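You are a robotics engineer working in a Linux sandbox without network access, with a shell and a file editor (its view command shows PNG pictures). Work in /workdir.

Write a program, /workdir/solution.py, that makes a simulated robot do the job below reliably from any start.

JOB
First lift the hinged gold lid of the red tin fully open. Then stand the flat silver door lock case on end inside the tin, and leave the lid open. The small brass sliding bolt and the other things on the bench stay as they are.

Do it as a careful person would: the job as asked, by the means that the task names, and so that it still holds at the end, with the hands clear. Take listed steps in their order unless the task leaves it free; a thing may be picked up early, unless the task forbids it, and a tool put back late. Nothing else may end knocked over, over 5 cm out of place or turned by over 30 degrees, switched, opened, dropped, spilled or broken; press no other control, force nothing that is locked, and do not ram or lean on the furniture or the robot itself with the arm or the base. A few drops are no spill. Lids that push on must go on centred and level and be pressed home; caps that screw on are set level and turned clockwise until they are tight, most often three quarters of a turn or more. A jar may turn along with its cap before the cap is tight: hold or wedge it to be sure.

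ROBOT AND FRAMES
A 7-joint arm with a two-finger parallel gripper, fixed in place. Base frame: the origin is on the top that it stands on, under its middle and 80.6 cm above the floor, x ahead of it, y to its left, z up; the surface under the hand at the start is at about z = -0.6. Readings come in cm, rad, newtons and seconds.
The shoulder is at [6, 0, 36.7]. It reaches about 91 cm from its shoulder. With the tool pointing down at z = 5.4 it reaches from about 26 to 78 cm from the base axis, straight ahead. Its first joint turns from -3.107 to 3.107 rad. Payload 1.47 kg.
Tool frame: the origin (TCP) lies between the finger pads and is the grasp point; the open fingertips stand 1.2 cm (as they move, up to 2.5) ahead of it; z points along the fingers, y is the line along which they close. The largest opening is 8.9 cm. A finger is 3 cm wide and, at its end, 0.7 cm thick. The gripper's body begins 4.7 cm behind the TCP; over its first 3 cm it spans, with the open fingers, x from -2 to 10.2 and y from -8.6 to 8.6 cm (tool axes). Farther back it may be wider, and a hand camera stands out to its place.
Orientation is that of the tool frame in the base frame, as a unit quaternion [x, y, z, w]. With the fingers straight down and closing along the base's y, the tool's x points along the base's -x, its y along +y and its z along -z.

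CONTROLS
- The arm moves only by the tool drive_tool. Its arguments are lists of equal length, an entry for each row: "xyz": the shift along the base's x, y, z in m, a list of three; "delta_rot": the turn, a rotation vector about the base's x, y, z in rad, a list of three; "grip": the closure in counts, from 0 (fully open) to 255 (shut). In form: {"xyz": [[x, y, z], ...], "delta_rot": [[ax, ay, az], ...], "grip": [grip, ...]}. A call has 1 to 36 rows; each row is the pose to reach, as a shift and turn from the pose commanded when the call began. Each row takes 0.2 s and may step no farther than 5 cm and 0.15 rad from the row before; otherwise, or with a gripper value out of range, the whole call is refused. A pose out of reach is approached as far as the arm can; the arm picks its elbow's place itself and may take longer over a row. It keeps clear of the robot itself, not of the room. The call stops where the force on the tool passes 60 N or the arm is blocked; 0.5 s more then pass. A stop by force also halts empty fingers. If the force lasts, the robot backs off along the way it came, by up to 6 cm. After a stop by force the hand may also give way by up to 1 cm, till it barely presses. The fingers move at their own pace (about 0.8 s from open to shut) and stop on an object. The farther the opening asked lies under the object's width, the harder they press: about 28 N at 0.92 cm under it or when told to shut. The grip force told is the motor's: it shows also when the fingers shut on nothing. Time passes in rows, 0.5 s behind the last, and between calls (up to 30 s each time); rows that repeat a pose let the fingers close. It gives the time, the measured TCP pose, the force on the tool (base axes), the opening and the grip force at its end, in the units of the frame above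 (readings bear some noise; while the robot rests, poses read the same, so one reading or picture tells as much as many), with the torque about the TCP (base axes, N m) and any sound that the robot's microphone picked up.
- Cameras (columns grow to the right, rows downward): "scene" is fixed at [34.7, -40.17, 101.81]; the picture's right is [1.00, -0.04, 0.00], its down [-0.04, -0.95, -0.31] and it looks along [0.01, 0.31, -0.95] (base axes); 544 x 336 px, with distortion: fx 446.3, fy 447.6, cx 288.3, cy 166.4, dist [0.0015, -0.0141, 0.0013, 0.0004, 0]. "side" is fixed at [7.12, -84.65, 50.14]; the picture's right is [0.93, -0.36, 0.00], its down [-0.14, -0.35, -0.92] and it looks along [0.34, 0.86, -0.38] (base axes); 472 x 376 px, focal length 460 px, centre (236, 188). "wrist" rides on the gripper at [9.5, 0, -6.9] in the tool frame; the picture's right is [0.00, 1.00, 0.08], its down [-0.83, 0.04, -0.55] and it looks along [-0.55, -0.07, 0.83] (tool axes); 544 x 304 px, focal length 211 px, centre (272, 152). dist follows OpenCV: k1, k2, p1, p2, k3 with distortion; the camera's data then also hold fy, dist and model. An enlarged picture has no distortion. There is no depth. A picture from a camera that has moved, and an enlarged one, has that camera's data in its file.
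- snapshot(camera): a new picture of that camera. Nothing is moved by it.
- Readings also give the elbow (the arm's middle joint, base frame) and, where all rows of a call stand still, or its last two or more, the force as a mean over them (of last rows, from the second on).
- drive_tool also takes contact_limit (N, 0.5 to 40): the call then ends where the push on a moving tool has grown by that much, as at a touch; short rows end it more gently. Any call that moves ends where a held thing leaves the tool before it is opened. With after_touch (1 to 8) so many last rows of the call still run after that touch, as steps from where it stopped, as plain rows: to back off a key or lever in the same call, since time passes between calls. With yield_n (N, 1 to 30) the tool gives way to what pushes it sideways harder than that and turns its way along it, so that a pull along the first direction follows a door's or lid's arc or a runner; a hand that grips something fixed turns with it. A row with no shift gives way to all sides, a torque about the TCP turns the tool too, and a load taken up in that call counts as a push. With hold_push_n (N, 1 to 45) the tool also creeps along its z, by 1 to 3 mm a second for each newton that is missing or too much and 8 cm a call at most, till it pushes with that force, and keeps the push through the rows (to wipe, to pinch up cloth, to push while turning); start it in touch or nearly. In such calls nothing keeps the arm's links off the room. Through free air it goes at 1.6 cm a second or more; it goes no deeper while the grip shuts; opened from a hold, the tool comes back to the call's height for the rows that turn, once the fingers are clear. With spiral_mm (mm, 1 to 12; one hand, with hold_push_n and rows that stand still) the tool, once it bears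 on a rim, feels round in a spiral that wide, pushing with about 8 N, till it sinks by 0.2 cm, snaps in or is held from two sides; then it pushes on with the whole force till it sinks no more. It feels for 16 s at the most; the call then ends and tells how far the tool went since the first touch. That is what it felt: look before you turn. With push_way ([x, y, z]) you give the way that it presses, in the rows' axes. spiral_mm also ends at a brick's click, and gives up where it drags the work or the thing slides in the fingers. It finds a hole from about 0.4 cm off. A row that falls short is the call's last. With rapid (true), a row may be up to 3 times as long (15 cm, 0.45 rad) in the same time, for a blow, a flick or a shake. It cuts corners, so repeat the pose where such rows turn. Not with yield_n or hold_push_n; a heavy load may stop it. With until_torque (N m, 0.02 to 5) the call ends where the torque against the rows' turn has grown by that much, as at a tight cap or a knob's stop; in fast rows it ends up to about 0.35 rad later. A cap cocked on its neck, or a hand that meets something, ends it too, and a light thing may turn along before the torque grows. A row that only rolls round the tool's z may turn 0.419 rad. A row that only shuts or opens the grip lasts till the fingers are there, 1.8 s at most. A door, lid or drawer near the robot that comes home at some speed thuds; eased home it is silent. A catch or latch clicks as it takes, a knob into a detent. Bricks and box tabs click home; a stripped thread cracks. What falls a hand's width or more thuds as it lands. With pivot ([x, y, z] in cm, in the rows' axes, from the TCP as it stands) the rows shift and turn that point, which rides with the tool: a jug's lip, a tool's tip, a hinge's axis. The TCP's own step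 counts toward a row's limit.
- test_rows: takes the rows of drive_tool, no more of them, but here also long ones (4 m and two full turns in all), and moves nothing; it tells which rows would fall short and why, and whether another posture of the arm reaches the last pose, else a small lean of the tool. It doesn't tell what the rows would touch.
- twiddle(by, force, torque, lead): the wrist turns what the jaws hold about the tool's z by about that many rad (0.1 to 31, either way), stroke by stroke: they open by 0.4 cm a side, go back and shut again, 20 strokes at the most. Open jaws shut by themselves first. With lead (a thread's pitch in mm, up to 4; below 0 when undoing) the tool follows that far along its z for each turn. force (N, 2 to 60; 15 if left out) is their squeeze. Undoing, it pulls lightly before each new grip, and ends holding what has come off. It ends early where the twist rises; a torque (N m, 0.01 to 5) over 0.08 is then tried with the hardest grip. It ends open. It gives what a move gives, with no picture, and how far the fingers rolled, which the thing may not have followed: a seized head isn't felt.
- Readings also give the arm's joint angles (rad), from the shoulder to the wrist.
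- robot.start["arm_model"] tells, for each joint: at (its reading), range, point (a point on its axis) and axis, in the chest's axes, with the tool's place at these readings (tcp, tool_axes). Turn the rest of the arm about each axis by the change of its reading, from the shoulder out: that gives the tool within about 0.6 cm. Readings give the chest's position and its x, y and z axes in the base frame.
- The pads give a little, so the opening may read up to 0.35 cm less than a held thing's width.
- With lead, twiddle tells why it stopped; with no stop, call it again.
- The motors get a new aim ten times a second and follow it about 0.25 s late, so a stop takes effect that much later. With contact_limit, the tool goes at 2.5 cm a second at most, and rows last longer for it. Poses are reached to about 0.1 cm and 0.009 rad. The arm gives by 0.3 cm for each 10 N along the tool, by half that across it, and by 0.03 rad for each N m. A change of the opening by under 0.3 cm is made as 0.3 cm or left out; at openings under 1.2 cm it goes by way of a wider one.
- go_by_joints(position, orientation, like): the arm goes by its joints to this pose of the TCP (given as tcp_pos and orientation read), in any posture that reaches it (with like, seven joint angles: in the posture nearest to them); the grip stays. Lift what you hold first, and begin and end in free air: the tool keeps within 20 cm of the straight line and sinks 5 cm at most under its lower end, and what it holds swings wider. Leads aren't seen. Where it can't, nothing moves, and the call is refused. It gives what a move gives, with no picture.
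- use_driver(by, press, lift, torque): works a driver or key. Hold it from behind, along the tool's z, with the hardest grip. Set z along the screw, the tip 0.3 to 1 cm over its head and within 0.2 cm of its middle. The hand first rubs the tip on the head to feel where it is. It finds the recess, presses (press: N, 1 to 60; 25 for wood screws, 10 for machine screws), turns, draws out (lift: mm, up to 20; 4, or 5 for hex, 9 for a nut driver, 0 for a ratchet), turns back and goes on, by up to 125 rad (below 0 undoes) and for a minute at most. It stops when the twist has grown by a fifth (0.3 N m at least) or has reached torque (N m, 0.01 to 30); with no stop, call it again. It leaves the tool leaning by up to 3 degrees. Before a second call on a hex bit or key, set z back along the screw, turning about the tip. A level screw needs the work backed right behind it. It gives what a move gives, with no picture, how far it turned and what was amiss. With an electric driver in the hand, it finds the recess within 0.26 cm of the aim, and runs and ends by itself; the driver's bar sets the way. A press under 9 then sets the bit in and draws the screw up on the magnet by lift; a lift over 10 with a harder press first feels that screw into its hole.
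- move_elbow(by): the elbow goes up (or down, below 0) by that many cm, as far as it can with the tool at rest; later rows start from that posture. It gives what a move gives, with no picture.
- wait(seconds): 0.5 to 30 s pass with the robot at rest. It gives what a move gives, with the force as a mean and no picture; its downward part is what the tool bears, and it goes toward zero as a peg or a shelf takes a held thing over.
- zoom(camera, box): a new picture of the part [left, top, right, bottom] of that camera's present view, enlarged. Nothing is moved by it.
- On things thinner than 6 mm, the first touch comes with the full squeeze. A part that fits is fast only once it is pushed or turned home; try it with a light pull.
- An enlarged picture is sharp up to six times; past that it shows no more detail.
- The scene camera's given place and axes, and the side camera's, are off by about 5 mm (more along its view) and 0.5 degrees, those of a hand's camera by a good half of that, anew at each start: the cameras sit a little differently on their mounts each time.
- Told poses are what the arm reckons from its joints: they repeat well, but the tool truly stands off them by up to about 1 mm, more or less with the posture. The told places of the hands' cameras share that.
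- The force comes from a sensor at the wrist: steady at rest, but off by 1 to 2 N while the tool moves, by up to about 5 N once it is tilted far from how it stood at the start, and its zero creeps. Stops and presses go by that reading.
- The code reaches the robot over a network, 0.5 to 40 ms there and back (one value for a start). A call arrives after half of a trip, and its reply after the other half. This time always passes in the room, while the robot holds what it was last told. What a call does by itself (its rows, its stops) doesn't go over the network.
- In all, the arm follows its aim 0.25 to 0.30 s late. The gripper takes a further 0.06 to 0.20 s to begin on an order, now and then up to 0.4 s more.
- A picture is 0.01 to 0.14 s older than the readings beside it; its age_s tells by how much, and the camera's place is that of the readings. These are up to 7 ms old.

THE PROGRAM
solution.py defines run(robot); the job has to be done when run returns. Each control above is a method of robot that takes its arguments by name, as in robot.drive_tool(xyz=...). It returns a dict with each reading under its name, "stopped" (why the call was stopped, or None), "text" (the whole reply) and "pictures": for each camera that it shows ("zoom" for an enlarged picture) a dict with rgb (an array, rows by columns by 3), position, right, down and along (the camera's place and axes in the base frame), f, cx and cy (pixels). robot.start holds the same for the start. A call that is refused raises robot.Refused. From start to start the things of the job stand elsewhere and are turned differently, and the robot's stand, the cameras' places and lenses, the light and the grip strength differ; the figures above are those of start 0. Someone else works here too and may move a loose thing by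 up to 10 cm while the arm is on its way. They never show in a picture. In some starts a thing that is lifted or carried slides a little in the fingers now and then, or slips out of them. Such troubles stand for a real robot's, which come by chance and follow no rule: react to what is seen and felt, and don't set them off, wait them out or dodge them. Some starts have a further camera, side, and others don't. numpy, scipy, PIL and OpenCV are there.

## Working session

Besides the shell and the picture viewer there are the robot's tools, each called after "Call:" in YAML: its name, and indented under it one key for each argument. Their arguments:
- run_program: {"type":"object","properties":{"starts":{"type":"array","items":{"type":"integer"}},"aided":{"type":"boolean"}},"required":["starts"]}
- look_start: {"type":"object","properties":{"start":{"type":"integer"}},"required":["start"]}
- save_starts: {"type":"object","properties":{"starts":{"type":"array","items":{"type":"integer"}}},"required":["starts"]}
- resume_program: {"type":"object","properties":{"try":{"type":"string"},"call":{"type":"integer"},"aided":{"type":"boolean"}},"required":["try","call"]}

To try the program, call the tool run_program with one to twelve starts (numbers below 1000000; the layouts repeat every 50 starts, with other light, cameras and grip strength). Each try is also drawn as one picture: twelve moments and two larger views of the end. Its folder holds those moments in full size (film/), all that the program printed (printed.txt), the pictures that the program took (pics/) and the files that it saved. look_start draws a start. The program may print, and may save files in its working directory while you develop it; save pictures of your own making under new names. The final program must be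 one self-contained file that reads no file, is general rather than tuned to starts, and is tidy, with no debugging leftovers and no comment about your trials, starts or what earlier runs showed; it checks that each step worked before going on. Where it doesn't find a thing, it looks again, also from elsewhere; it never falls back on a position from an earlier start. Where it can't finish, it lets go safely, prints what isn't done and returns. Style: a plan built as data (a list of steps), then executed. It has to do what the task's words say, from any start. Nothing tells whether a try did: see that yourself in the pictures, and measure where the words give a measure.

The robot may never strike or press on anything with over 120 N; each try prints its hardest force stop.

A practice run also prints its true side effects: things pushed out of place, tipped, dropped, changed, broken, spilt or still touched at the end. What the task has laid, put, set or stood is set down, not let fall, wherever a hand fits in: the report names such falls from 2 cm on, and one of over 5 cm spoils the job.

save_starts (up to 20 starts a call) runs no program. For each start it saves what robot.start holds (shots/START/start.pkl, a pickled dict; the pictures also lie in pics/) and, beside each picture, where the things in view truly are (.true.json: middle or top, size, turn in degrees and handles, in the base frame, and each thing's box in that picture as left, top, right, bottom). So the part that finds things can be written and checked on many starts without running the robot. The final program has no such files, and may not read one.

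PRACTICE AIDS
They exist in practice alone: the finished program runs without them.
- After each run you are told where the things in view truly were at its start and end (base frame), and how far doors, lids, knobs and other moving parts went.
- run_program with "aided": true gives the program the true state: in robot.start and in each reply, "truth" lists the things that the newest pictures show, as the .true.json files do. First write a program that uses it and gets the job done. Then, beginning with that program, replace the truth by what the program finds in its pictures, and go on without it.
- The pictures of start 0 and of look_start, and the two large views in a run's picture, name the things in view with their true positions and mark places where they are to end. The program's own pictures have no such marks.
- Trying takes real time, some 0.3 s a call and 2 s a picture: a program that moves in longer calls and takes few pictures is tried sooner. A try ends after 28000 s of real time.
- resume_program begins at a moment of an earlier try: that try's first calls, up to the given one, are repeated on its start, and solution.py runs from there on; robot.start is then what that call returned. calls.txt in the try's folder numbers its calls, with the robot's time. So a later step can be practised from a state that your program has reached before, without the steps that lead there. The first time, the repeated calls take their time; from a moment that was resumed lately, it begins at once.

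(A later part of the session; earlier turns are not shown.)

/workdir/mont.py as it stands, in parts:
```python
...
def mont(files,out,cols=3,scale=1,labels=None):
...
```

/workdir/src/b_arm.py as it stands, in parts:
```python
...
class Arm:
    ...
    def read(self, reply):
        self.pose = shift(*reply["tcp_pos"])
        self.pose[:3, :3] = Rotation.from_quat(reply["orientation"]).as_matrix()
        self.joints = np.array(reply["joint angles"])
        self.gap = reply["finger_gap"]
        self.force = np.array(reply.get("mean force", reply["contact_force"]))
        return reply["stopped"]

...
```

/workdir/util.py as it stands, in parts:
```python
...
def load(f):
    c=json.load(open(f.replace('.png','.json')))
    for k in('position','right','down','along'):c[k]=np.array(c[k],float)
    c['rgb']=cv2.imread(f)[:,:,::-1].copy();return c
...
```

```bash
cd /workdir && cat src/c_view.py src/d_things.py src/f_plans.py truth.py dev_aided.py util.py
```

```text
def camera_pose(picture):
    pose = shift(*picture["position"])
    axes = np.array([picture["right"], picture["down"], picture["along"]]).T
    pose[:3, :3] = Rotation.from_matrix(axes).as_matrix()
    return pose


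# ---------------------------------------------------------------- the things

class Tin:
    """State: x, y, bench height, the yaw of the front, scale, the lid's angle."""
    HALF, HEIGHT, WALL = 4.5, 11.5, 0.3
    HINGE = np.array([-4.7, 0, 11.7])
    LID = np.array([(0.2, -4.5, 0), (9.2, 4.5, 0.6)])
    TAB = np.array([(9.2, -1.5, 0.15), (10.4, 1.5, 0.5)])
    FULLY_OPEN = 105 * DEG

    def __init__(self, state):
        self.state = np.array(state, float)
        self.scale, self.angle = self.state[4:6]
        self.pose = shift(*self.state[:3]) @ turn(Z, self.state[3])

    def lid_pose(self, angle):
        return self.pose @ shift(*self.HINGE * self.scale) @ turn(Y, -angle)

    def body(self):
        return Block(self.pose, *np.array([(-self.HALF, -self.HALF, 0), (self.HALF, self.HALF, self.HEIGHT)]) * self.scale)

    def walls(self):
        wall = np.array([(self.HALF - self.WALL, -self.HALF, 0), (self.HALF, self.HALF, self.HEIGHT)]) * self.scale
        return [Block(self.pose @ turn(Z, side * np.pi / 2), *wall) for side in range(4)]

    def lid(self):
        return [Block(self.lid_pose(self.angle), *part * self.scale) for part in (self.LID, self.TAB)]


class Lock:
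    """Its x runs along it to the latch's end, its y to the faceplate, its z out of the keyhole."""
    BODY = np.array([(-5.4, -2.62, 0), (5.4, 2.37, 1.45)])
    PLATE = np.array([(-7.5, 2.37, 0), (7.5, 2.62, 2.2)])
    LATCH = np.array([(1.5, 2.62, 0.3), (3.7, 3.8, 1.3)])

    def __init__(self, pose, scale):
        self.pose, self.scale = pose, scale
        self.width = (self.PLATE[1, 1] - self.BODY[0, 1]) * scale

    def outline(self):
        """Points along its edges, in its own frame."""
        lines = [np.linspace((low[0], y, z), (high[0], y, z), int(high[0] - low[0]) + 1)
                 for low, high in (self.BODY, self.PLATE, self.LATCH)
                 for y in (low[1], high[1]) for z in (low[2], high[2])]
        return np.vstack(lines) * self.scale


# ---------------------------------------------------------------- choosing grasps

CLUTTER = 5.0           # how high small things on the bench may reach
TALL = 16.0             # how high things may reach that were not looked at
OVERSWING = 3 * DEG     # the lid is swung this far past its stop
PAD_HALF = 1.5


def pad_grip(facing, slant, point, gap):
    """The tool's pose with the pads' foremost corner at the point.

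    The fingers point along the z of `facing`, turned by the slant about its y.
    Where an edge of the pads lies nearly square to that z, they slide along it, to cover the point well.
    """
    side, lean = (1 if slant >= 0 else -1), abs(slant)
    if lean < np.pi / 4:
        slide = -min(PAD_HALF, 0.12 / max(np.tan(lean), 1e-6))
    else:
        slide = min(1.2, 0.12 * abs(np.tan(lean)))
    return (shift(*point) @ facing @ shift(side * slide, 0, 0) @ turn(Y, slant)
            @ shift(side * PAD_HALF, 0, -fingertip(gap)))


def lid_grips(tin):
    """Ways to hold the lid, in its own frame: (tool pose, width held, opening, cost)."""
    (_, _, under), (edge, side, top) = Tin.LID * tin.scale
    tab_low, tab_high = Tin.TAB * tin.scale
    tab_width, tab_thickness = (tab_high - tab_low)[1:]
    tab_root = (edge + 0.22, 0, (tab_low[2] + tab_high[2]) / 2)
    by_sides = turn(Y, -np.pi / 2)
    by_faces = by_sides @ turn(Z, np.pi / 2)
    grips = []
    for slant in np.arange(-90, 91, 15) * DEG:
        corner_on = abs(np.sin(2 * slant))
        grips.append((pad_grip(by_sides, slant, tab_root, tab_width), tab_width, tab_width + 1.6, 1.0 + 0.5 * corner_on))
        grips.append((pad_grip(by_faces, slant, tab_root, tab_thickness), tab_thickness, 1.9, 0.5 + 0.5 * corner_on))
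    for slant in np.arange(-120, 121, 30) * DEG:
        spot = (edge - 1.6, -np.sign(slant) * (side - 1.6), (under + top) / 2)
        pose = shift(*spot) @ turn(Z, -slant) @ by_faces @ shift(0, 0, -fingertip(top - under))
        grips.append((pose, top - under, 2.0, 0.0))
    return [(pose @ turn(Z, flip), *rest) for pose, *rest in grips for flip in (0, np.pi)]


def lid_strokes(arm, tin, others):
    """Strokes that swing the lid farther open, the best first."""
    grips = lid_grips(tin)
    last = Tin.FULLY_OPEN + OVERSWING
    angles = np.linspace(tin.angle, last, max(int((last - tin.angle) / (6 * DEG)), 0) + 2)
    lid_poses = np.array([tin.lid_pose(angle) for angle in angles])
    back = shift(0, 0, -4)
    paths, tight = [], []
    for pose, width, opening, _ in grips:
        arc = lid_poses @ pose
        paths.append([shift(0, 0, 7) @ arc[0] @ back, arc[0] @ back, *arc])
        swept = np.concatenate([between(paths[-1][:3], 1, 1), arc])
        room = np.min([hand_clearance(swept, arm.balls(gap), [tin.body()]) for gap in (width, opening)], axis=0)
        tight.append(np.minimum.accumulate(room)[-len(arc):])
    paths, tight = np.array(paths), np.array(tight)
    usable = np.flatnonzero(tight[:, 1] > 0.05)
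    index, joints = arm.chain.postures(paths[usable, 0])
    index = usable[index]
    if not len(index):
        return
    postures, strain = arm.chain.follow(joints, paths[index])
    balls = arm.balls(4.5)
    room = np.minimum(arm.room(postures, others + [level(tin.state[2] + CLUTTER)], balls),
                      arm.room(postures, [tin.body()], balls[balls[:, 3] > 1]) + 1)
    room = np.minimum.accumulate(room, 1)
    cost = (strain + np.where(room > 1, 3 / np.maximum(room, 1), np.inf))[:, 2:]
    can_leave = arm.chain.solve((paths[index, 2:] @ back).reshape(-1, 4, 4), postures[:, 2:].reshape(-1, 7), 6)[1]
    cost[~can_leave.reshape(cost.shape) | (tight[index] < 0.05)] = np.inf
    cost += (np.array([grip[3] for grip in grips])[index] + 0.7 * np.abs(joints[:, 2]))[:, None]
    cost += np.where(angles < last, 3 + 2.5 * np.abs(last - 35 * DEG - angles), 0)
    cost[:, (angles < tin.angle + 20 * DEG) & (angles < last)] = np.inf
    for best in np.argsort(cost.min(1)):
        end = np.argmin(cost[best])
        if np.isinf(cost[best, end]):
            return
        path, (_, width, opening, _) = paths[index[best]], grips[index[best]]
        yield dict(joints=joints[best], near=path[1], arc=list(path[2:end + 3]), away=path[end + 2] @ back,
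                   width=width, opening=opening, angle=min(angles[end], Tin.FULLY_OPEN), cost=cost[best, end], kind=index[best] // 2)


def lock_grip(lock, end, dip):
    """The tool's pose, in the lock's frame, that holds it across its width near one end.

    The fingers dip towards its middle. They sit so near the end that only their thin tips enter the tin.
    """
    rim = (Tin.HEIGHT - Tin.WALL - Lock.PLATE[1, 0]) * lock.scale
    corner = min(rim + 2.3 * np.sin(dip) - 0.8 * np.cos(dip) + 0.1, Lock.BODY[1, 0] * lock.scale - 0.2)
    heading = turn(Z, np.pi if end > 0 else 0)
    return (heading @ shift(-corner, 0, 0.25) @ turn(Y, np.pi / 2 + dip) @ turn(Z, np.pi)
            @ shift(PAD_HALF, 0, -fingertip(lock.width)))


def lock_picks(arm, lock, tin, neighbours, wanted=0.45):
    """Ways to pick up the lying lock from which it can be stood in the tin, the best first.

    Where a neighbour leaves no room for the knuckles, the hand comes down leaning away from it,
    and then swings the lock's end aside on the bench while it straightens up.
    """
    blocks = neighbours + [tin.body(), *tin.lid()]
    opening, snug = lock.width + 1.0, lock.width + 0.5
    rises = np.array([shift(0, 0, height) for height in (12, 9, 6, 3, 0)])
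    picks = []
    for end, dip in product((-1, 1), np.array([45, 40, 50, 55, 60]) * DEG):
        grip = lock_grip(lock, end, dip)
        spot = apply(grip, (-PAD_HALF, 0, fingertip(lock.width)))
        entries, seats = [], []
        for lean, side in product(np.arange(0, 15, 1.5) * DEG, (-1, 1)):
            foot = shift(*spot) @ shift(0, side * (opening / 2 + 0.5), 0)
            entries.append((8 * lean, lock.pose @ shift(0, -side * lean, 0) @ foot @ turn(X, -side * lean) @ inverse(foot) @ grip
                            @ shift(0, 0, fingertip(lock.width) - fingertip(opening))))
            pivot = shift(-end * 2.8, 0, 0)
            seats.append((8 * lean, lock.pose @ pivot @ turn(Z, side * end * lean) @ inverse(pivot) @ grip))
        cost, chosen = 2 * abs(dip - 45 * DEG), []
        for options, gap in ((entries, opening), (seats, snug)):
            room = np.array([hand_clearance(rises @ pose, arm.balls(gap), blocks).min() for _, pose in options])
            costs = np.array([option[0] for option in options]) + 6 * np.maximum(wanted - room, 0)
            costs[room < -0.3] = np.inf
            cost += costs.min()
            chosen.append(options[np.argmin(costs)][1])
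        entry, seat = chosen
        if np.isinf(cost):
            continue
        path = np.concatenate([rises @ entry, rises[::-1] @ seat])
        _, joints = arm.chain.postures(path[:1])
        setting = next(lock_settings(arm, Lock(inverse(grip), lock.scale), tin, neighbours), None) if len(joints) else None
        if setting is None:
            continue
        postures, strain = arm.chain.follow(joints, np.tile(path, (len(joints), 1, 1, 1)))
        wrist = arm.balls()[arm.balls()[:, 3] > 3.9]
        room = arm.room(postures, blocks + [level(lock.pose[2, 3] + CLUTTER)], wrist).min(1)
        costs = cost + setting["cost"] + strain[:, -1] + 0.7 * np.abs(joints[:, 2])
        costs += np.where(room > 0.5, 3 / np.maximum(room, 0.5), np.inf)
        picks += [dict(joints=q, entry=entry, seat=seat, grip=grip, opening=opening, snug=snug, cost=c,
                       info=(end, round(dip / DEG), round(cost, 1), round(setting["cost"], 1)))
                  for q, c in zip(joints, costs) if np.isfinite(c)]
    return sorted(picks, key=lambda pick: pick["cost"])


def laden_balls(arm, held):
    """The hand together with the lock, whose pose is given in the tool frame."""
    points = apply(held.pose, held.outline())
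    return np.vstack([arm.balls(held.width + 0.5), np.column_stack([points, np.zeros(len(points))])])


def lock_settings(arm, held, tin, others):
    """Ways to stand the held lock in the tin, the best first.

    The lock goes in with a slight cant, which keeps its latch off the wall and leaves it nearly upright.
    """
    down = np.sign(held.pose[:3, 3] @ held.pose[:3, 0])
    hanging = turn(X, -4 * DEG) @ turn(Y, down * np.pi / 2)
    foot = apply(hanging, held.outline())[:, 2].min()
    tool = hanging @ inverse(held.pose)
    middle = apply(hanging, (0, 0, 1.3))[0], apply(tool, (PAD_HALF, 0, fingertip(held.width)))[1]
    tool = shift(-middle[0], -middle[1], Tin.WALL * tin.scale - foot) @ tool
    balls = laden_balls(arm, held)
    walls, lid = tin.walls(), tin.lid()
    above = Tin.HEIGHT * tin.scale + 2.5
    rises = np.array([shift(0, 0, height) for height in (above, 10, 7, 4, 2, 0)])
    offsets = np.array(list(product((-1.2, -0.6, 0, 0.6, 1.2), (-0.25, 0, 0.25))))
    nudges = np.array([shift(*offset, 0) for offset in offsets])
    paths, costs = [], []
    for yaw in np.arange(24) * 15 * DEG:
        poses = tin.pose @ turn(Z, yaw) @ nudges @ tool
        room = np.minimum(hand_clearance(poses, balls, walls), hand_clearance(poses, balls, lid) - 0.2)
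        cost = 8 * np.maximum(0.6 - room, 0) + 0.4 * np.abs(offsets).sum(1)
        best = np.argmin(cost)
        if room[best] > 0.05 and hand_clearance(rises @ poses[best], balls, lid).min() > 0.3:
            paths.append(rises @ poses[best])
            costs.append(cost[best] + 0.7 * abs(np.sin(2 * yaw)))
    if not paths:
        return
    paths = np.array(paths)
    index, joints = arm.chain.postures(paths[:, 0])
    if not len(index):
        return
    postures, strain = arm.chain.follow(joints, paths[index])
    bulk = balls[balls[:, 3] > 1]
    room = np.minimum(arm.room(postures, others + [tin.body(), *lid], bulk),
                      arm.room(postures, [level(tin.state[2] + CLUTTER)], bulk) + 1).min(1)
    cost = np.array(costs)[index] + strain[:, -1] + 0.7 * np.abs(joints[:, 2])
    cost += np.where(room > 0.4, 1 / np.maximum(room, 0.4), np.inf)
    for best in np.argsort(cost + 0.25 * np.linalg.norm(joints - arm.joints, axis=1)):
        if np.isfinite(cost[best]):
            yield dict(joints=joints[best], above=paths[index[best], 0], seat=paths[index[best], -1], cost=cost[best])


def true_tin(th):
    T=th['spiced caddy lid'];s=th['lock case']['size'][0]/15;fr=np.cross(Z,unit(T['axis']))
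    p=np.array(T['pivot'])+fr*4.7*s-Z*11.7*s
    return Tin([*p,np.arctan2(fr[1],fr[0]),s,T['now']*DEG])
def true_lock(th):
    L=th['lock case'];s=L['size'][0]/15
    return Lock(shift(*L['centre'][:2],(L['foot_top_z'][0]+L['centre'][2]-1.1*s)/2)@turn(Z,L['yaw']*DEG),s)
def true_box(th):
    B=th.get('large screw box')
    if not B:return []
    h=np.array(B['size'])/2
    return [Block(shift(*B['centre'])@turn(Z,B['yaw']*DEG),-h,h+(0,0,.6))]
import pickle
np.set_printoptions(precision=2,suppress=True,linewidth=200)
def run(robot):
    log=[];th={}
    try: go(robot,log,th)
    except (Trouble,robot.Refused,StopIteration,IndexError) as e: print('FAIL',repr(e))
    finally: pickle.dump((log,th),open('log.pkl','wb'))
    print(' '*1500)
def go(robot,log,th):
    A=Arm(robot)
    def note(r,tag):
        for t in r['truth']:
            if t['name'] in th and t['name'] in('lock case','spiced tea caddy','large screw box') and tag not in('held','above','end') and np.linalg.norm(np.array(t['centre'])-th[t['name']]['centre'])>.8:print('MOVED',tag,t['name'],th[t['name']]['centre'],t['centre'])
            th[t['name']]=t
        for k,p in r['pictures'].items(): log.append(dict(tag=tag,cam=k,pic=p,tool=A.pose.copy(),gap=A.gap,truth=r['truth'],th=dict(th)))
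    note(robot.start,'start')
    def zoom(tag,mag,dy=.15):
        A.wait();f=robot.start['pictures']['wrist']['f'];cy=152-f*dy;h=152/mag;w=272/mag;cy=max(cy,h)
        note(robot.zoom(camera='wrist',box=[272-w,cy-h,272+w,cy+h]) if mag>1 else robot.snapshot(camera='wrist'),tag)
    def glide(tag,*a,**k):
        s=A.glide(*a,**k)
        if s or A.off_by(a[0][-1])>.5:print(' !',tag,s,round(A.off_by(a[0][-1]),2))
    for b in (-55,15):
        b*=DEG;tg=np.array([6+62*np.cos(b),62*np.sin(b),0])
        A.aim(tg,[(b,55*DEG,58)],[level(25)],(-20,20,160,180,200));zoom('survey',1)
    note(robot.snapshot(camera='scene'),'scene')
    def world(): t=true_tin(th);return true_box(th)+[t.body(),*t.lid(),level(TALL)]
    def see_lock(n):
        L=np.array(th['lock case']['centre']);b=A.chain.bearing(L)
        for sights in ([(b+.5,d*DEG,34) for d in (80,70,60)],[(b+a*DEG,50*DEG,36) for a in (50,30,10)])[:n]:
            A.aim(L,sights,world()) or print('no aim');zoom('lock',1.3)
    def see_tin():
        t=true_tin(th);up=np.sin(min(t.angle,1.57));T=t.state[:3]+Z*(7+5.5*up);b=A.chain.bearing(T)
        for sg in (1,-1):
            A.aim(T,[(b+sg*a*DEG,45*DEG,30+8*up) for a in (60,45,25)],world()) or print('no aim');zoom('tin',1.7-.25*up)
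    see_lock(2);see_tin();t0=true_tin(th)
    for k in range(4):
        tin=true_tin(th)
        if tin.angle>102*DEG:break
        st=next(lid_strokes(A,tin,true_box(th)));k=st['kind']
        print(f"[{'side' if k<26 and k%2==0 else 'face' if k<26 else 'deep'}{k//2*15-90 if k<26 else (k-26)*30-120} {tin.angle/DEG:.0f} to {st['angle']/DEG:.0f}]",end=' ')
        A.travel(st['joints'],world()) or [][0];A.jaws(st['opening'])
        if not A.can_glide([st['near'],*st['arc'],st['away']]):print('CANT',robot.test_rows(**A.rows([st['near'],*st['arc'],st['away']]))['text'])
        q=A.chain.follow(A.joints[None],np.array([[st['near'],*st['arc']]]))[0][0,-1]
        glide('near',[st['near']]);zoom('near',1)
        if np.linalg.norm(true_tin(th).state-tin.state)>.4: glide('up',[shift(0,0,8)@A.pose]);see_tin();continue
        glide('in',st['arc'][:1],step=.6,contact_limit=6);A.jaws(0);g=A.gap
        glide('arc',st['arc'][1:],step=1.5,swing=.06);print('gap %.2f %.2f/%.2f'%(g,A.gap,st['width']),'f',A.force,'dq %.2f'%np.abs(q-A.joints).max(),end=' ')
        if st['angle']>104*DEG:
            P=tin.lid_pose(st['angle'])@inverse(tin.lid_pose(st['angle']+OVERSWING));glide('back',[P@st['arc'][-1]]);st['away']=P@st['away']
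        A.jaws(st['opening']);glide('away',[st['away'],shift(0,0,5)@st['away']]);A.jaws(OPEN_GAP);see_tin();t=true_tin(th);print('-> %.1f'%(t.angle/DEG),(t.state-t0.state)[[0,1,3]])
    for k in range(3):
        see_lock(1);lock=true_lock(th);tin=true_tin(th)
        p=lock_picks(A,lock,tin,true_box(th))[0];print('pick',*p['info'],end=' ')
        A.travel(p['joints'],world()) or [][0];A.jaws(p['opening']);zoom('hover',1)
        if np.linalg.norm(true_lock(th).pose-lock.pose)>.4: A.jaws(OPEN_GAP);continue
        glide('down',[shift(0,0,4)@p['entry']],step=1.5);zoom('low',1)
        if np.linalg.norm(true_lock(th).pose-lock.pose)>.4: glide('up',[shift(0,0,9)@A.pose]);A.jaws(OPEN_GAP);continue
        glide('down',[p['entry']],step=.5,contact_limit=5)
        if A.off_by(p['seat'])>.6: A.jaws(p['snug']);glide('seat',[p['seat']],step=.3,swing=.03,contact_limit=8)
        A.jaws(0);print('gap %.2f/%.2f'%(A.gap,lock.width),end=' ');f0=A.force
        glide('lift',[shift(0,0,13)@A.pose],step=1.2)
        def inhand(tag):
            zoom(tag,1);L=th['lock case'];c=apply(inverse(A.pose),L['centre']);print(tag,c-apply(inverse(p['grip']),(0,0,1.1*lock.scale)),L['tilt'],A.gap,A.force[2],end=' ')
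        inhand('held')
        if A.gap<3: print('LOST',th['lock case']);A.jaws(OPEN_GAP);continue
        held=Lock(inverse(p['grip']),lock.scale);st=next(lock_settings(A,held,tin,true_box(th)))
        A.travel(st['joints'],world()[:-1]+[level(6)],laden_balls(A,held)) or [][0]
        look=shift(0,0,4)@A.pose@shift(0,0,-12)@turn(Y,.5)@shift(0,0,12)
        if A.can_glide([look]): glide('look',[look])
        inhand('above')
        if A.gap<3: print('LOST');A.jaws(OPEN_GAP);continue
        glide('ab',[st['above']]);s=A.glide([shift(0,0,-.6)@st['seat']],step=.5,contact_limit=3);print('seat',str(s)[:17],(A.pose-st['seat'])[:3,3],A.force,end=' ')
        A.jaws(lock.width+.6);glide('out',[shift(0,0,5)@A.pose],step=.5);glide('out',[shift(0,0,9)@A.pose]);A.jaws(OPEN_GAP)
        T=tin.state[:3]+Z*10;A.aim(T,[(tin.state[3]+np.pi+a,d*DEG,34) for d in (70,55) for a in (0,1,-1,1.6,-1.6)],world());zoom('end',1.7);print('END',th['lock case']['tilt'],th['spiced caddy lid']['now'],'tin',(true_tin(th).state-t0.state)[[0,1,3]],'lock',np.array(th['lock case']['centre'])-apply(st['seat']@held.pose,(0,0,1.1)))
        break
import numpy as np,json,cv2,glob,pickle
from scipy.spatial.transform import Rotation as Rot
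np.set_printoptions(precision=2,suppress=True,linewidth=200)
def load(f):
    c=json.load(open(f.replace('.png','.json')))
    for k in('position','right','down','along'):c[k]=np.array(c[k],float)
    c['rgb']=cv2.imread(f)[:,:,::-1].copy();return c
def proj(c,P):
    d=np.asarray(P,float)-c['position'];z=d@c['along'];x=d@c['right']/z;y=d@c['down']/z
    if 'dist' in c:
        k1,k2,p1,p2,k3=c['dist'];r=x*x+y*y;g=1+r*(k1+r*(k2+r*k3))
        x,y=x*g+2*p1*x*y+p2*(r+2*x*x),y*g+p1*(r+2*y*y)+2*p2*x*y
    return np.stack([c['cx']+c['f']*x,c['cy']+c.get('fy',c['f'])*y],-1)
def rect(c,o,ex,ey,hw,hh,s=40,grid=True):
    u,v=np.meshgrid(np.arange(-hw*s,hw*s)/s,np.arange(hh*s,-hh*s,-1)/s)
    q=(proj(c,np.array(o)+u[...,None]*ex+v[...,None]*ey)-0.5).astype(np.float32)
    im=cv2.remap(c['rgb'],q[...,0],q[...,1],cv2.INTER_CUBIC)[:,:,::-1].copy()
    if grid:
        im[::s,::4]=(0,255,0);im[::4,::s]=(0,255,0);im[hh*s]=(0,0,255);im[:,hw*s]=(0,0,255)
    return im
```

```bash
cd /workdir && ls runs runs/009_start28 runs/009_start28/pics && cat mont.py && python mont.py /tmp/m.png 3 1.0 $(ls runs/009_start28/pics/*.png | head -18)
```

```text
runs:
003_start0
004_start0
005_start0
005_start22
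007_start0
007_start10
007_start27
008_start0
008_start10
008_start27
008_start3
009_start0
009_start24
009_start27
009_start28
009_start3
009_start37

runs/009_start28:
calls.txt
film
film.png
log.pkl
pics
printed.txt
solution.py

runs/009_start28/pics:
000_scene.json
000_scene.png
000_side.json
000_side.png
000_wrist.json
000_wrist.png
003_wrist.json
003_wrist.png
013_wrist.json
013_wrist.png
014_scene.json
014_scene.png
017_zoom.json
017_zoom.png
024_zoom.json
024_zoom.png
027_zoom.json
027_zoom.png
032_zoom.json
032_zoom.png
039_wrist.json
039_wrist.png
055_zoom.json
055_zoom.png
060_zoom.json
060_zoom.png
065_zoom.json
065_zoom.png
073_wrist.json
073_wrist.png
077_wrist.json
077_wrist.png
086_wrist.json
086_wrist.png
095_wrist.json
095_wrist.png
106_zoom.json
106_zoom.png
import sys,cv2,numpy as np
def mont(files,out,cols=3,scale=1,labels=None):
    ims=[cv2.imread(f) if isinstance(f,str) else f for f in files]
    h=max(i.shape[0] for i in ims);w=max(i.shape[1] for i in ims)
    rows=(len(ims)+cols-1)//cols
    M=np.zeros((rows*h,cols*w,3),np.uint8)
    for k,i in enumerate(ims):
        i=i.copy()
        l=labels[k] if labels else (files[k] if isinstance(files[k],str) else '')
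        cv2.putText(i,str(l)[-40:],(2,12),0,0.4,(0,0,0),3);cv2.putText(i,str(l)[-40:],(2,12),0,0.4,(0,255,255),1)
        M[k//cols*h:k//cols*h+i.shape[0],k%cols*w:k%cols*w+i.shape[1]]=i
    if scale!=1:M=cv2.resize(M,None,fx=scale,fy=scale,interpolation=cv2.INTER_AREA if scale<1 else cv2.INTER_CUBIC)
    cv2.imwrite(out,M)
if __name__=='__main__':
    mont(sys.argv[4:],sys.argv[1],int(sys.argv[2]),float(sys.argv[3]))
```

View /tmp/m.png

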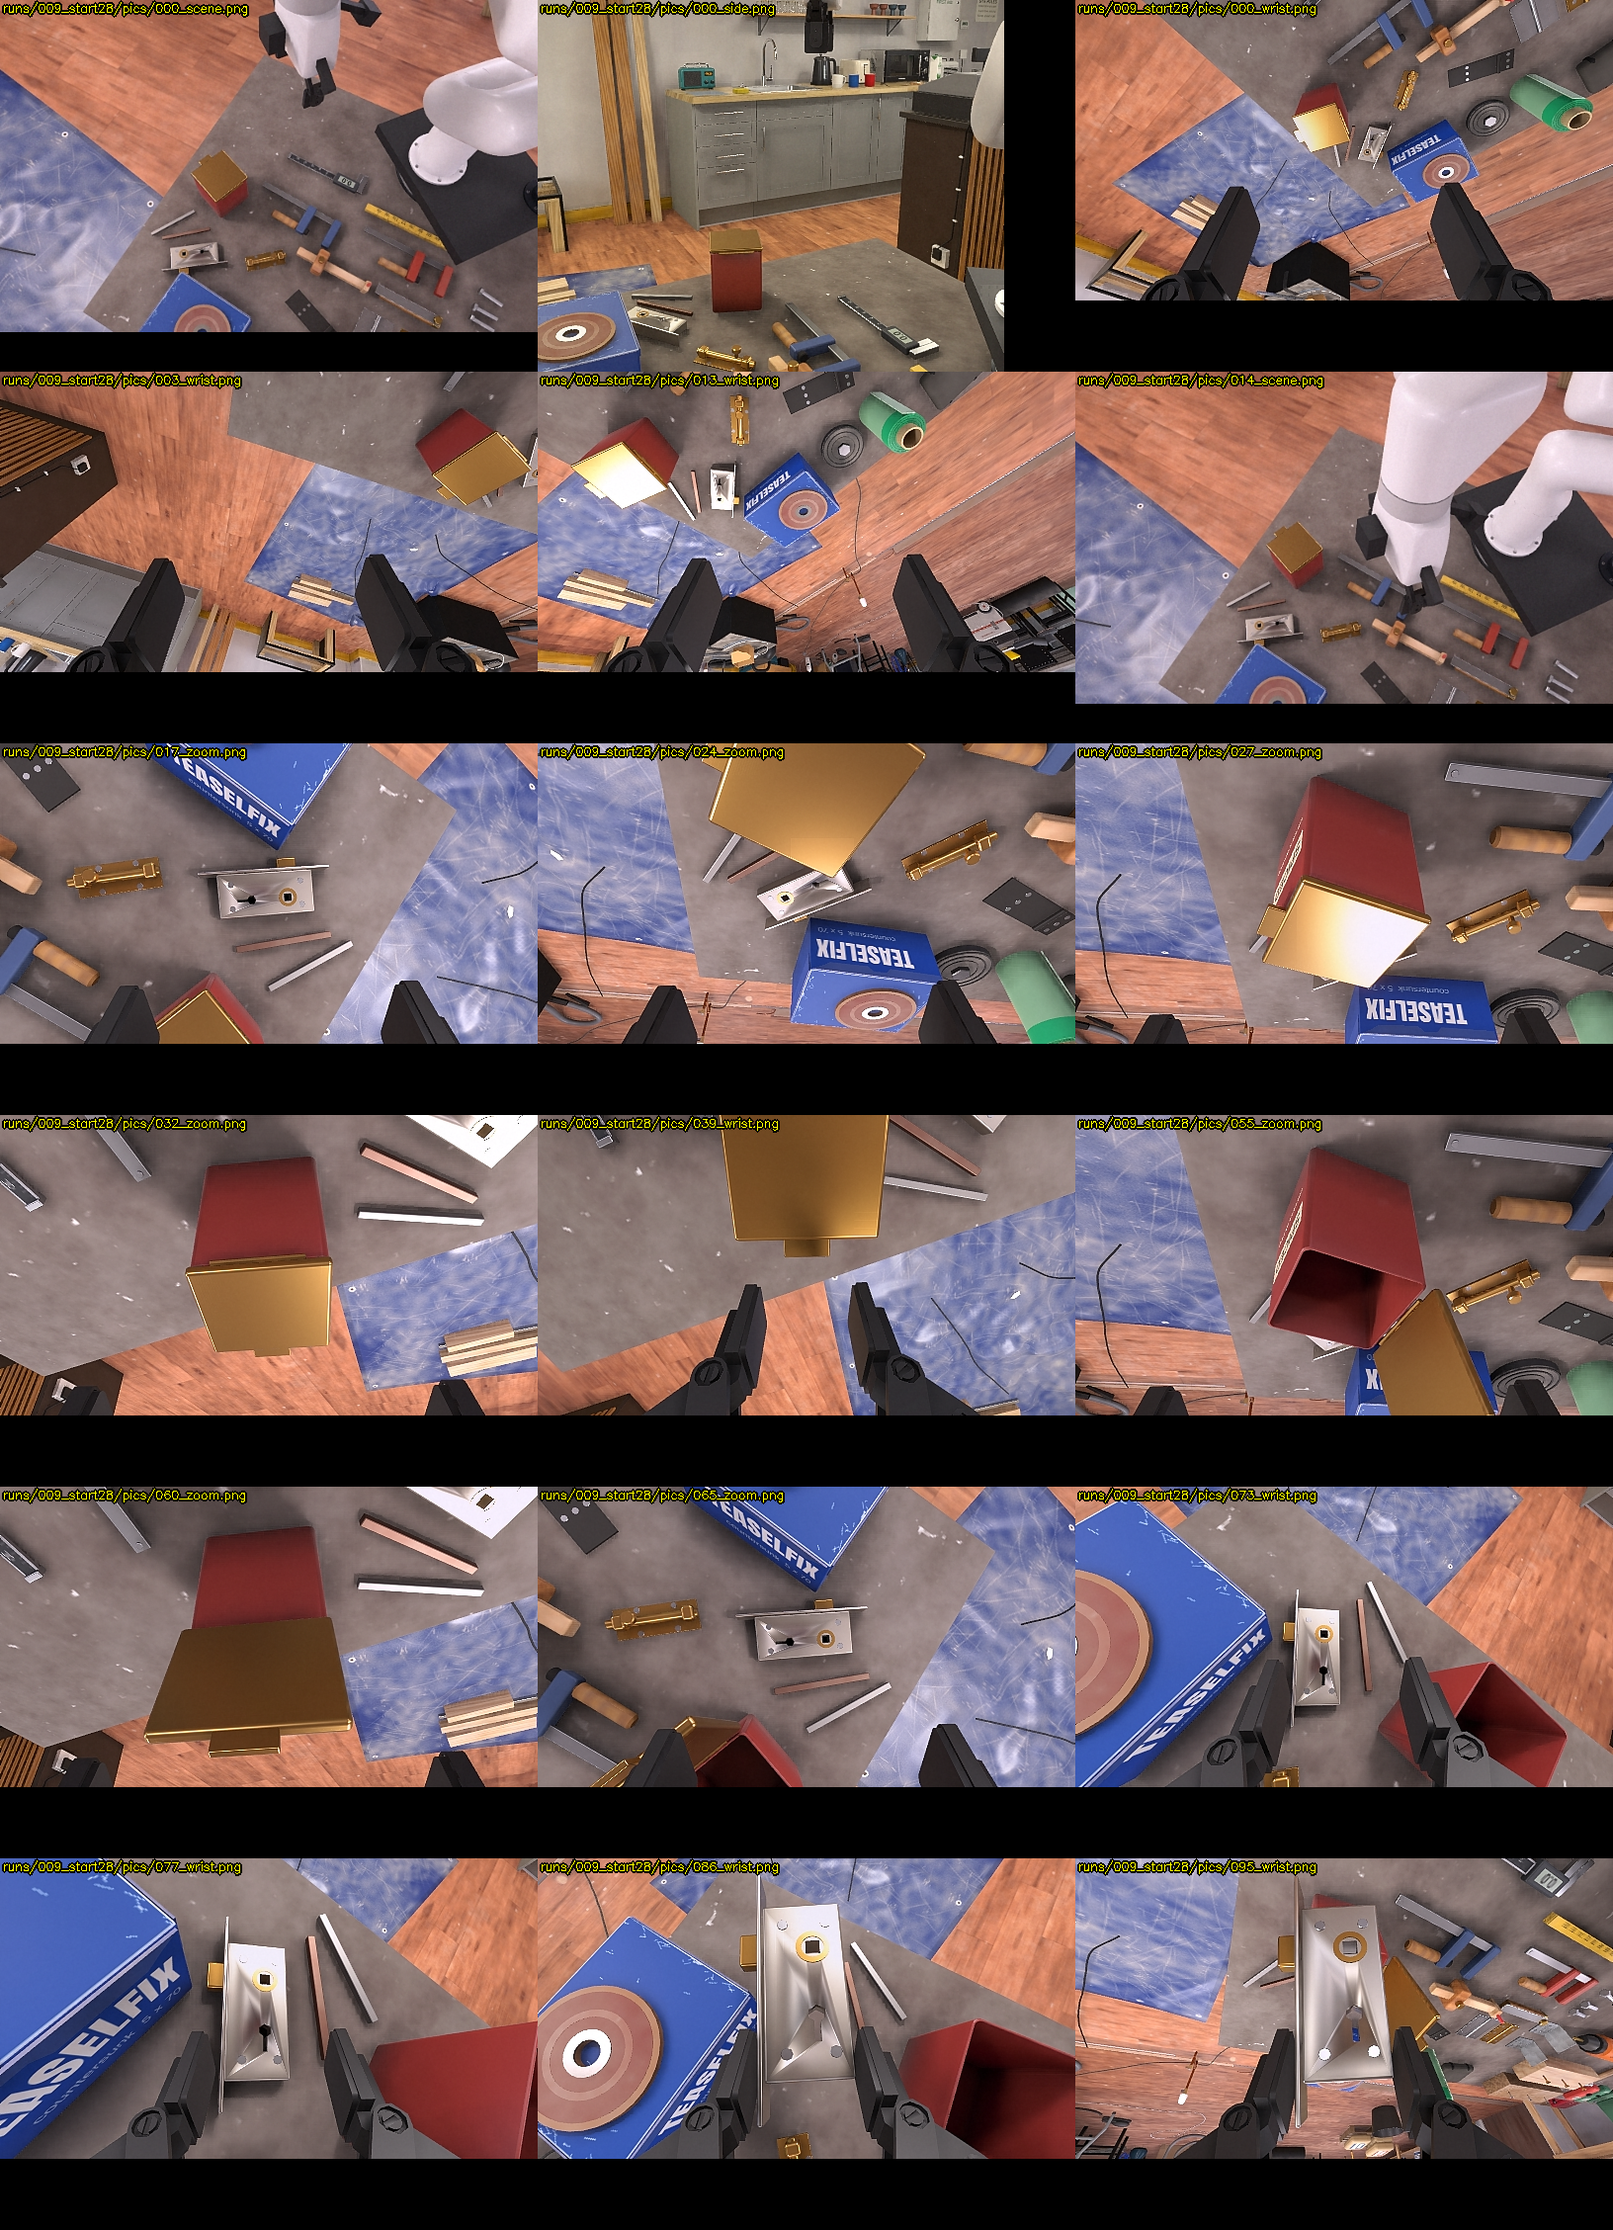

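```bash
cd /workdir && cat runs/009_start28/printed.txt | cut -c1-600 | head -30; sed -n 60,100p runs/009_start28/calls.txt | cut -c1-220; cat off1.py
```

```text
[side-75 -0 to 105] gap 2.89 2.89/2.88 f [0.1 1.1 3.5] dq 0.04 -> 104.1 [0.04 0.11 0.01]
pick -1 40 4.5 2.4 MOVED hover spiced tea caddy [52.2, -14.7, 5.1] [52.6, -13.6, 5.1]
gap 5.11/5.03 held [-0.02 -0.11  0.04] 0 5.11 -3.44 above [-0.11 -0.18  0.06] 62 5.11 -3.56 seat stopped in row 15 [0.01 0.06 7.09] [-0.4 -0.3 -2.2] END 90 85.1 tin [-1.32  1.79  0.5 ] lock [-2.03  0.68 -1.41]
                                                                                                                                                                                                                                                                                                                                                                                                                                                                                                                                                                                                                        
60 88.5 s snapshot
61 90.3 s drive_tool
62 91.3 s wait
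63 91.3 s snapshot
64 93.5 s drive_tool
65 94.7 s drive_tool
66 97.0 s drive_tool
67 99.0 s drive_tool
68 101.7 s drive_tool
69 102.7 s wait
70 102.8 s snapshot
71 104.9 s go_by_joints
72 106.4 s go_by_joints
73 107.8 s go_by_joints
74 109.4 s go_by_joints
75 109.4 s test_rows
76 111.2 s drive_tool
77 112.2 s wait
78 112.2 s snapshot
79 114.0 s drive_tool
80 117.5 s drive_tool
81 118.7 s drive_tool
82 121.4 s drive_tool
83 122.8 s drive_tool
84 124.4 s drive_tool
85 126.2 s go_by_joints
86 127.2 s wait
87 127.2 s zoom
import glob,json,pickle,time,sys
for f in sorted(glob.glob('src/[a-f]_*.py'))+['truth.py']:exec(open(f).read())
np.set_printoptions(precision=2,suppress=True,linewidth=200)
class R:pass
for s in [int(a) for a in sys.argv[1:]] or range(40):
    r=R();r.start=pickle.load(open(f'shots/{s}/start.pkl','rb'));th={}
    for f in glob.glob(f'shots/{s}/pics/*.true.json'):
        for t in json.load(open(f))['things']: th[t['name']]=t
    for f in sorted(glob.glob(f'runs/*_start{s}/log.pkl'))[:1]:
        for e in pickle.load(open(f,'rb'))[0]:
            for t in e['truth']: th.setdefault(t['name'],t)
    A=Arm(r);tin=true_tin(th);lock=true_lock(th);box=true_box(th);t0=time.time();o=f'{s}:'
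    for k in range(4):
        st=next(lid_strokes(A,tin,box),None)
        if st is None:o+=' NOLID';break
        k=st['kind'];o+=f" [{'side' if k<26 and k%2==0 else 'face' if k<26 else 'deep'}{k//2*15-90 if k<26 else (k-26)*30-120} to {st['angle']/DEG:.0f} c{st['cost']:.1f}]"
        tin=Tin([*tin.state[:5],st['angle']])
        if tin.angle>104*DEG:break
    tin=Tin([*tin.state[:5],Tin.FULLY_OPEN]);t1=time.time()
    P=lock_picks(A,lock,tin,box)
    print(o,'box' if box else '',(P[0]['info'][:2],*map(float,P[0]['info'][2:]),round(float(P[0]['cost']),1)) if P else 'NOPICK','%.1f %.1f'%(t1-t0,time.time()-t1))
```

View /workdir/runs/009_start28/film.png

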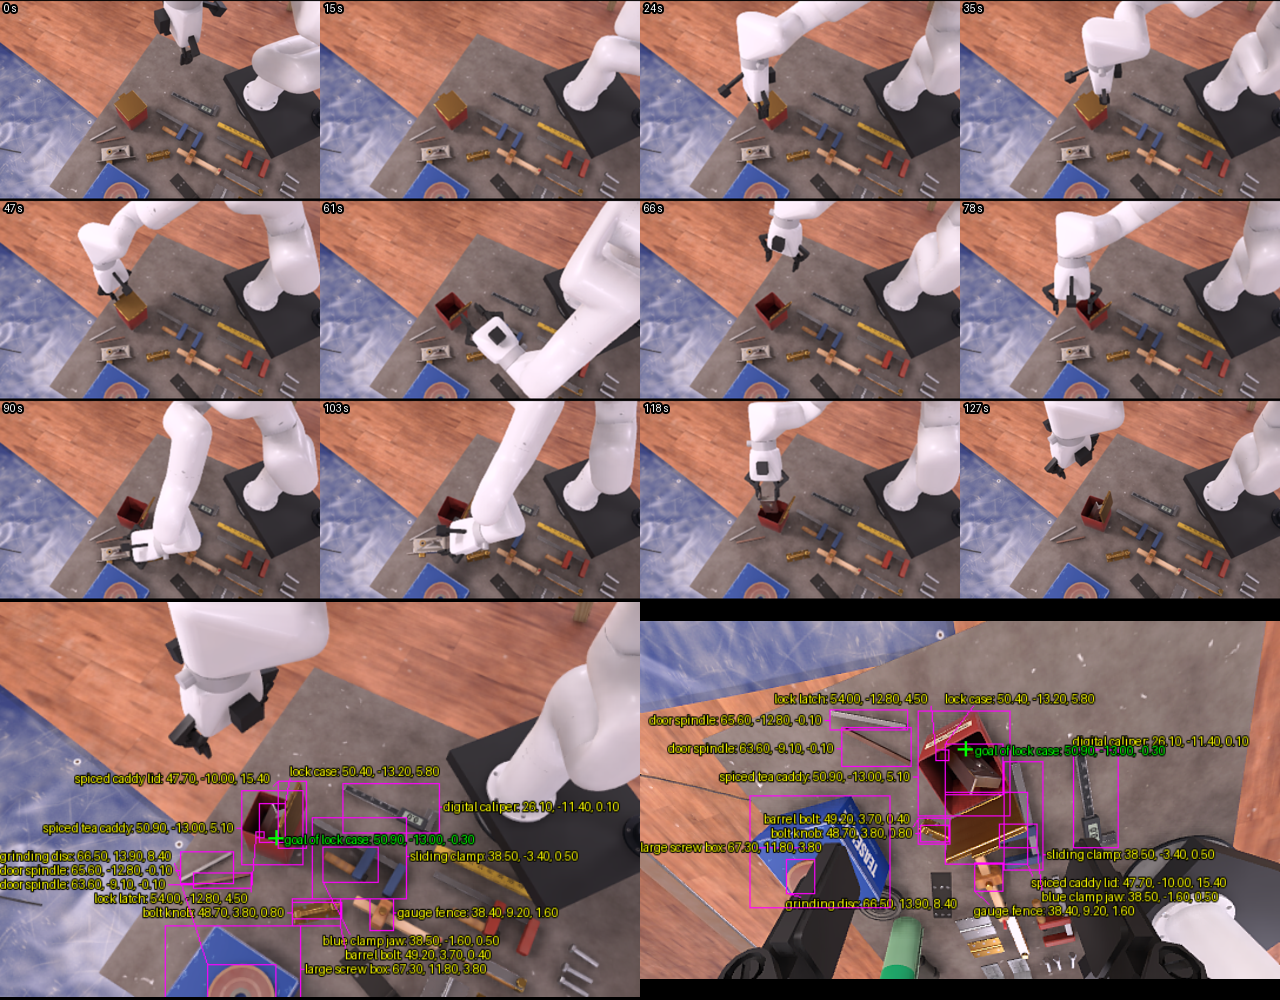

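```bash
cd /workdir && cat runs/009_start27/printed.txt | cut -c1-700 | head -5; python mont.py /tmp/m.png 3 1.0 $(ls runs/009_start27/pics/*.png | tail -9) $(ls runs/009_start3/pics/*.png | tail -4 | head -3) $(ls runs/009_start37/pics/*.png | tail -4 | head -3)
```

```text
[deep30 18 to 105] gap 0.83 0.83/0.63 f [1.  0.9 3.1] dq 0.01  ! away None 0.6
-> 105.0 [-0.1 -0.3  0. ]
pick -1 50 3.3 1.9 MOVED low lock case [84.0, -19.5, 0.2] [91.6, -21.4, 0.2]
pick -1 45 0.6 1.8  ! down stopped in row 9: the force on the tool changed by as much as was asked; the commanded pose now lies on the row's line, as far along as the tool got 0.61
gap 5.51/5.52  ! lift None 0.69
```

View /tmp/m.png

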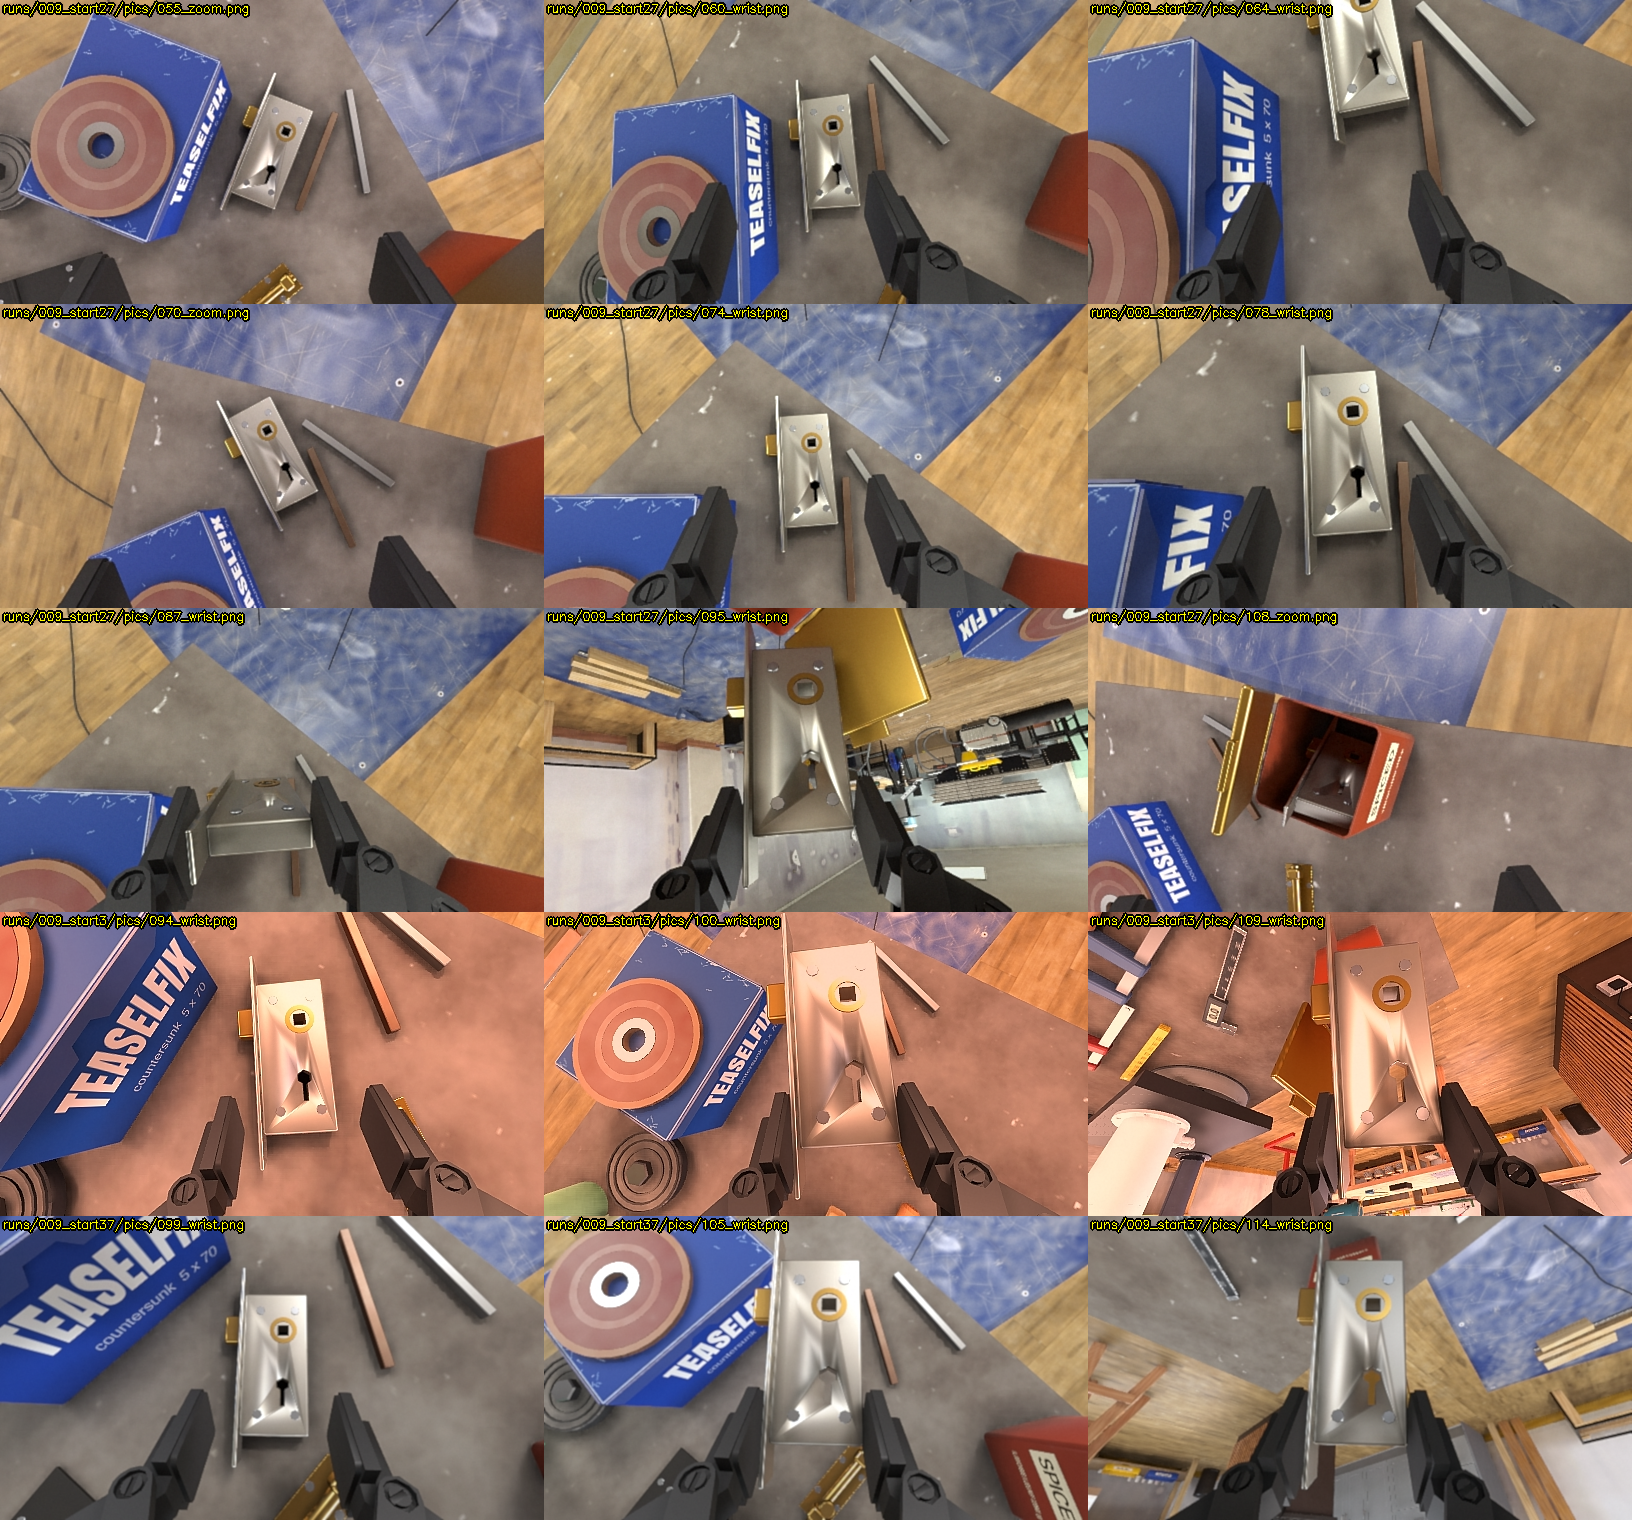

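```bash
cd /workdir && cat > data.py <<'EOF'
import glob,json,pickle,time,sys,os
for f in sorted(glob.glob('src/[a-f]_*.py'))+['truth.py']:exec(open(f).read())
from mont import mont
from util import proj,rect
np.set_printoptions(precision=2,suppress=True,linewidth=200)
def shots():
    for d in sorted(glob.glob('shots/*'),key=lambda d:int(d.split('/')[1])):
        s=int(d.split('/')[1]);st=pickle.load(open(d+'/start.pkl','rb'));th={}
        for f in glob.glob(d+'/pics/*.true.json'):
            for t in json.load(open(f))['things']: th[t['name']]=t
        yield s,st,th
def logs(pat='runs/00[789]*'):
    for f in sorted(glob.glob(pat+'/log.pkl')):
        yield f.split('/')[1],pickle.load(open(f,'rb'))[0]
def arr(p): return {k:(np.array(v,float) if k in('position','right','down','along') else v) for k,v in p.items()}
EOF
cat > /tmp/c1.py <<'EOF'
exec(open('data.py').read())
for n,l in logs(): print(n,[(e['tag'],e['cam'][0]) for e in l if e['tag']!='start'][:3],len(l),list(l[-1]))
ims=[]
for s,st,th in shots():
    ims.append(st['pictures']['wrist']['rgb'][:,:,::-1])
mont(ims[:40],'/tmp/m.png',5,0.7,list(range(40)))
EOF
python /tmp/c1.py
```

```text
007_start0 [('survey', 'w'), ('survey', 'w'), ('survey', 'w')] 12 ['tag', 'cam', 'pic', 'tool', 'gap', 'truth']
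007_start10 [('survey', 'w'), ('survey', 'w'), ('survey', 'w')] 12 ['tag', 'cam', 'pic', 'tool', 'gap', 'truth']
007_start27 [('survey', 'w'), ('survey', 'w'), ('survey', 'w')] 12 ['tag', 'cam', 'pic', 'tool', 'gap', 'truth']
008_start0 [('survey', 'w')] 4 ['tag', 'cam', 'pic', 'tool', 'gap', 'truth', 'th']
008_start10 [('survey', 'w'), ('survey', 'w'), ('scene', 's')] 22 ['tag', 'cam', 'pic', 'tool', 'gap', 'truth', 'th']
008_start27 [('survey', 'w')] 4 ['tag', 'cam', 'pic', 'tool', 'gap', 'truth', 'th']
008_start3 [('survey', 'w')] 4 ['tag', 'cam', 'pic', 'tool', 'gap', 'truth', 'th']
009_start0 [('survey', 'w'), ('survey', 'w'), ('scene', 's')] 19 ['tag', 'cam', 'pic', 'tool', 'gap', 'truth', 'th']
009_start24 [('survey', 'w'), ('survey', 'w'), ('scene', 's')] 19 ['tag', 'cam', 'pic', 'tool', 'gap', 'truth', 'th']
009_start27 [('survey', 'w'), ('survey', 'w'), ('scene', 's')] 22 ['tag', 'cam', 'pic', 'tool', 'gap', 'truth', 'th']
009_start28 [('survey', 'w'), ('survey', 'w'), ('scene', 's')] 19 ['tag', 'cam', 'pic', 'tool', 'gap', 'truth', 'th']
009_start3 [('survey', 'w'), ('survey', 'w'), ('scene', 's')] 22 ['tag', 'cam', 'pic', 'tool', 'gap', 'truth', 'th']
009_start37 [('survey', 'w'), ('survey', 'w'), ('scene', 's')] 25 ['tag', 'cam', 'pic', 'tool', 'gap', 'truth', 'th']
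```

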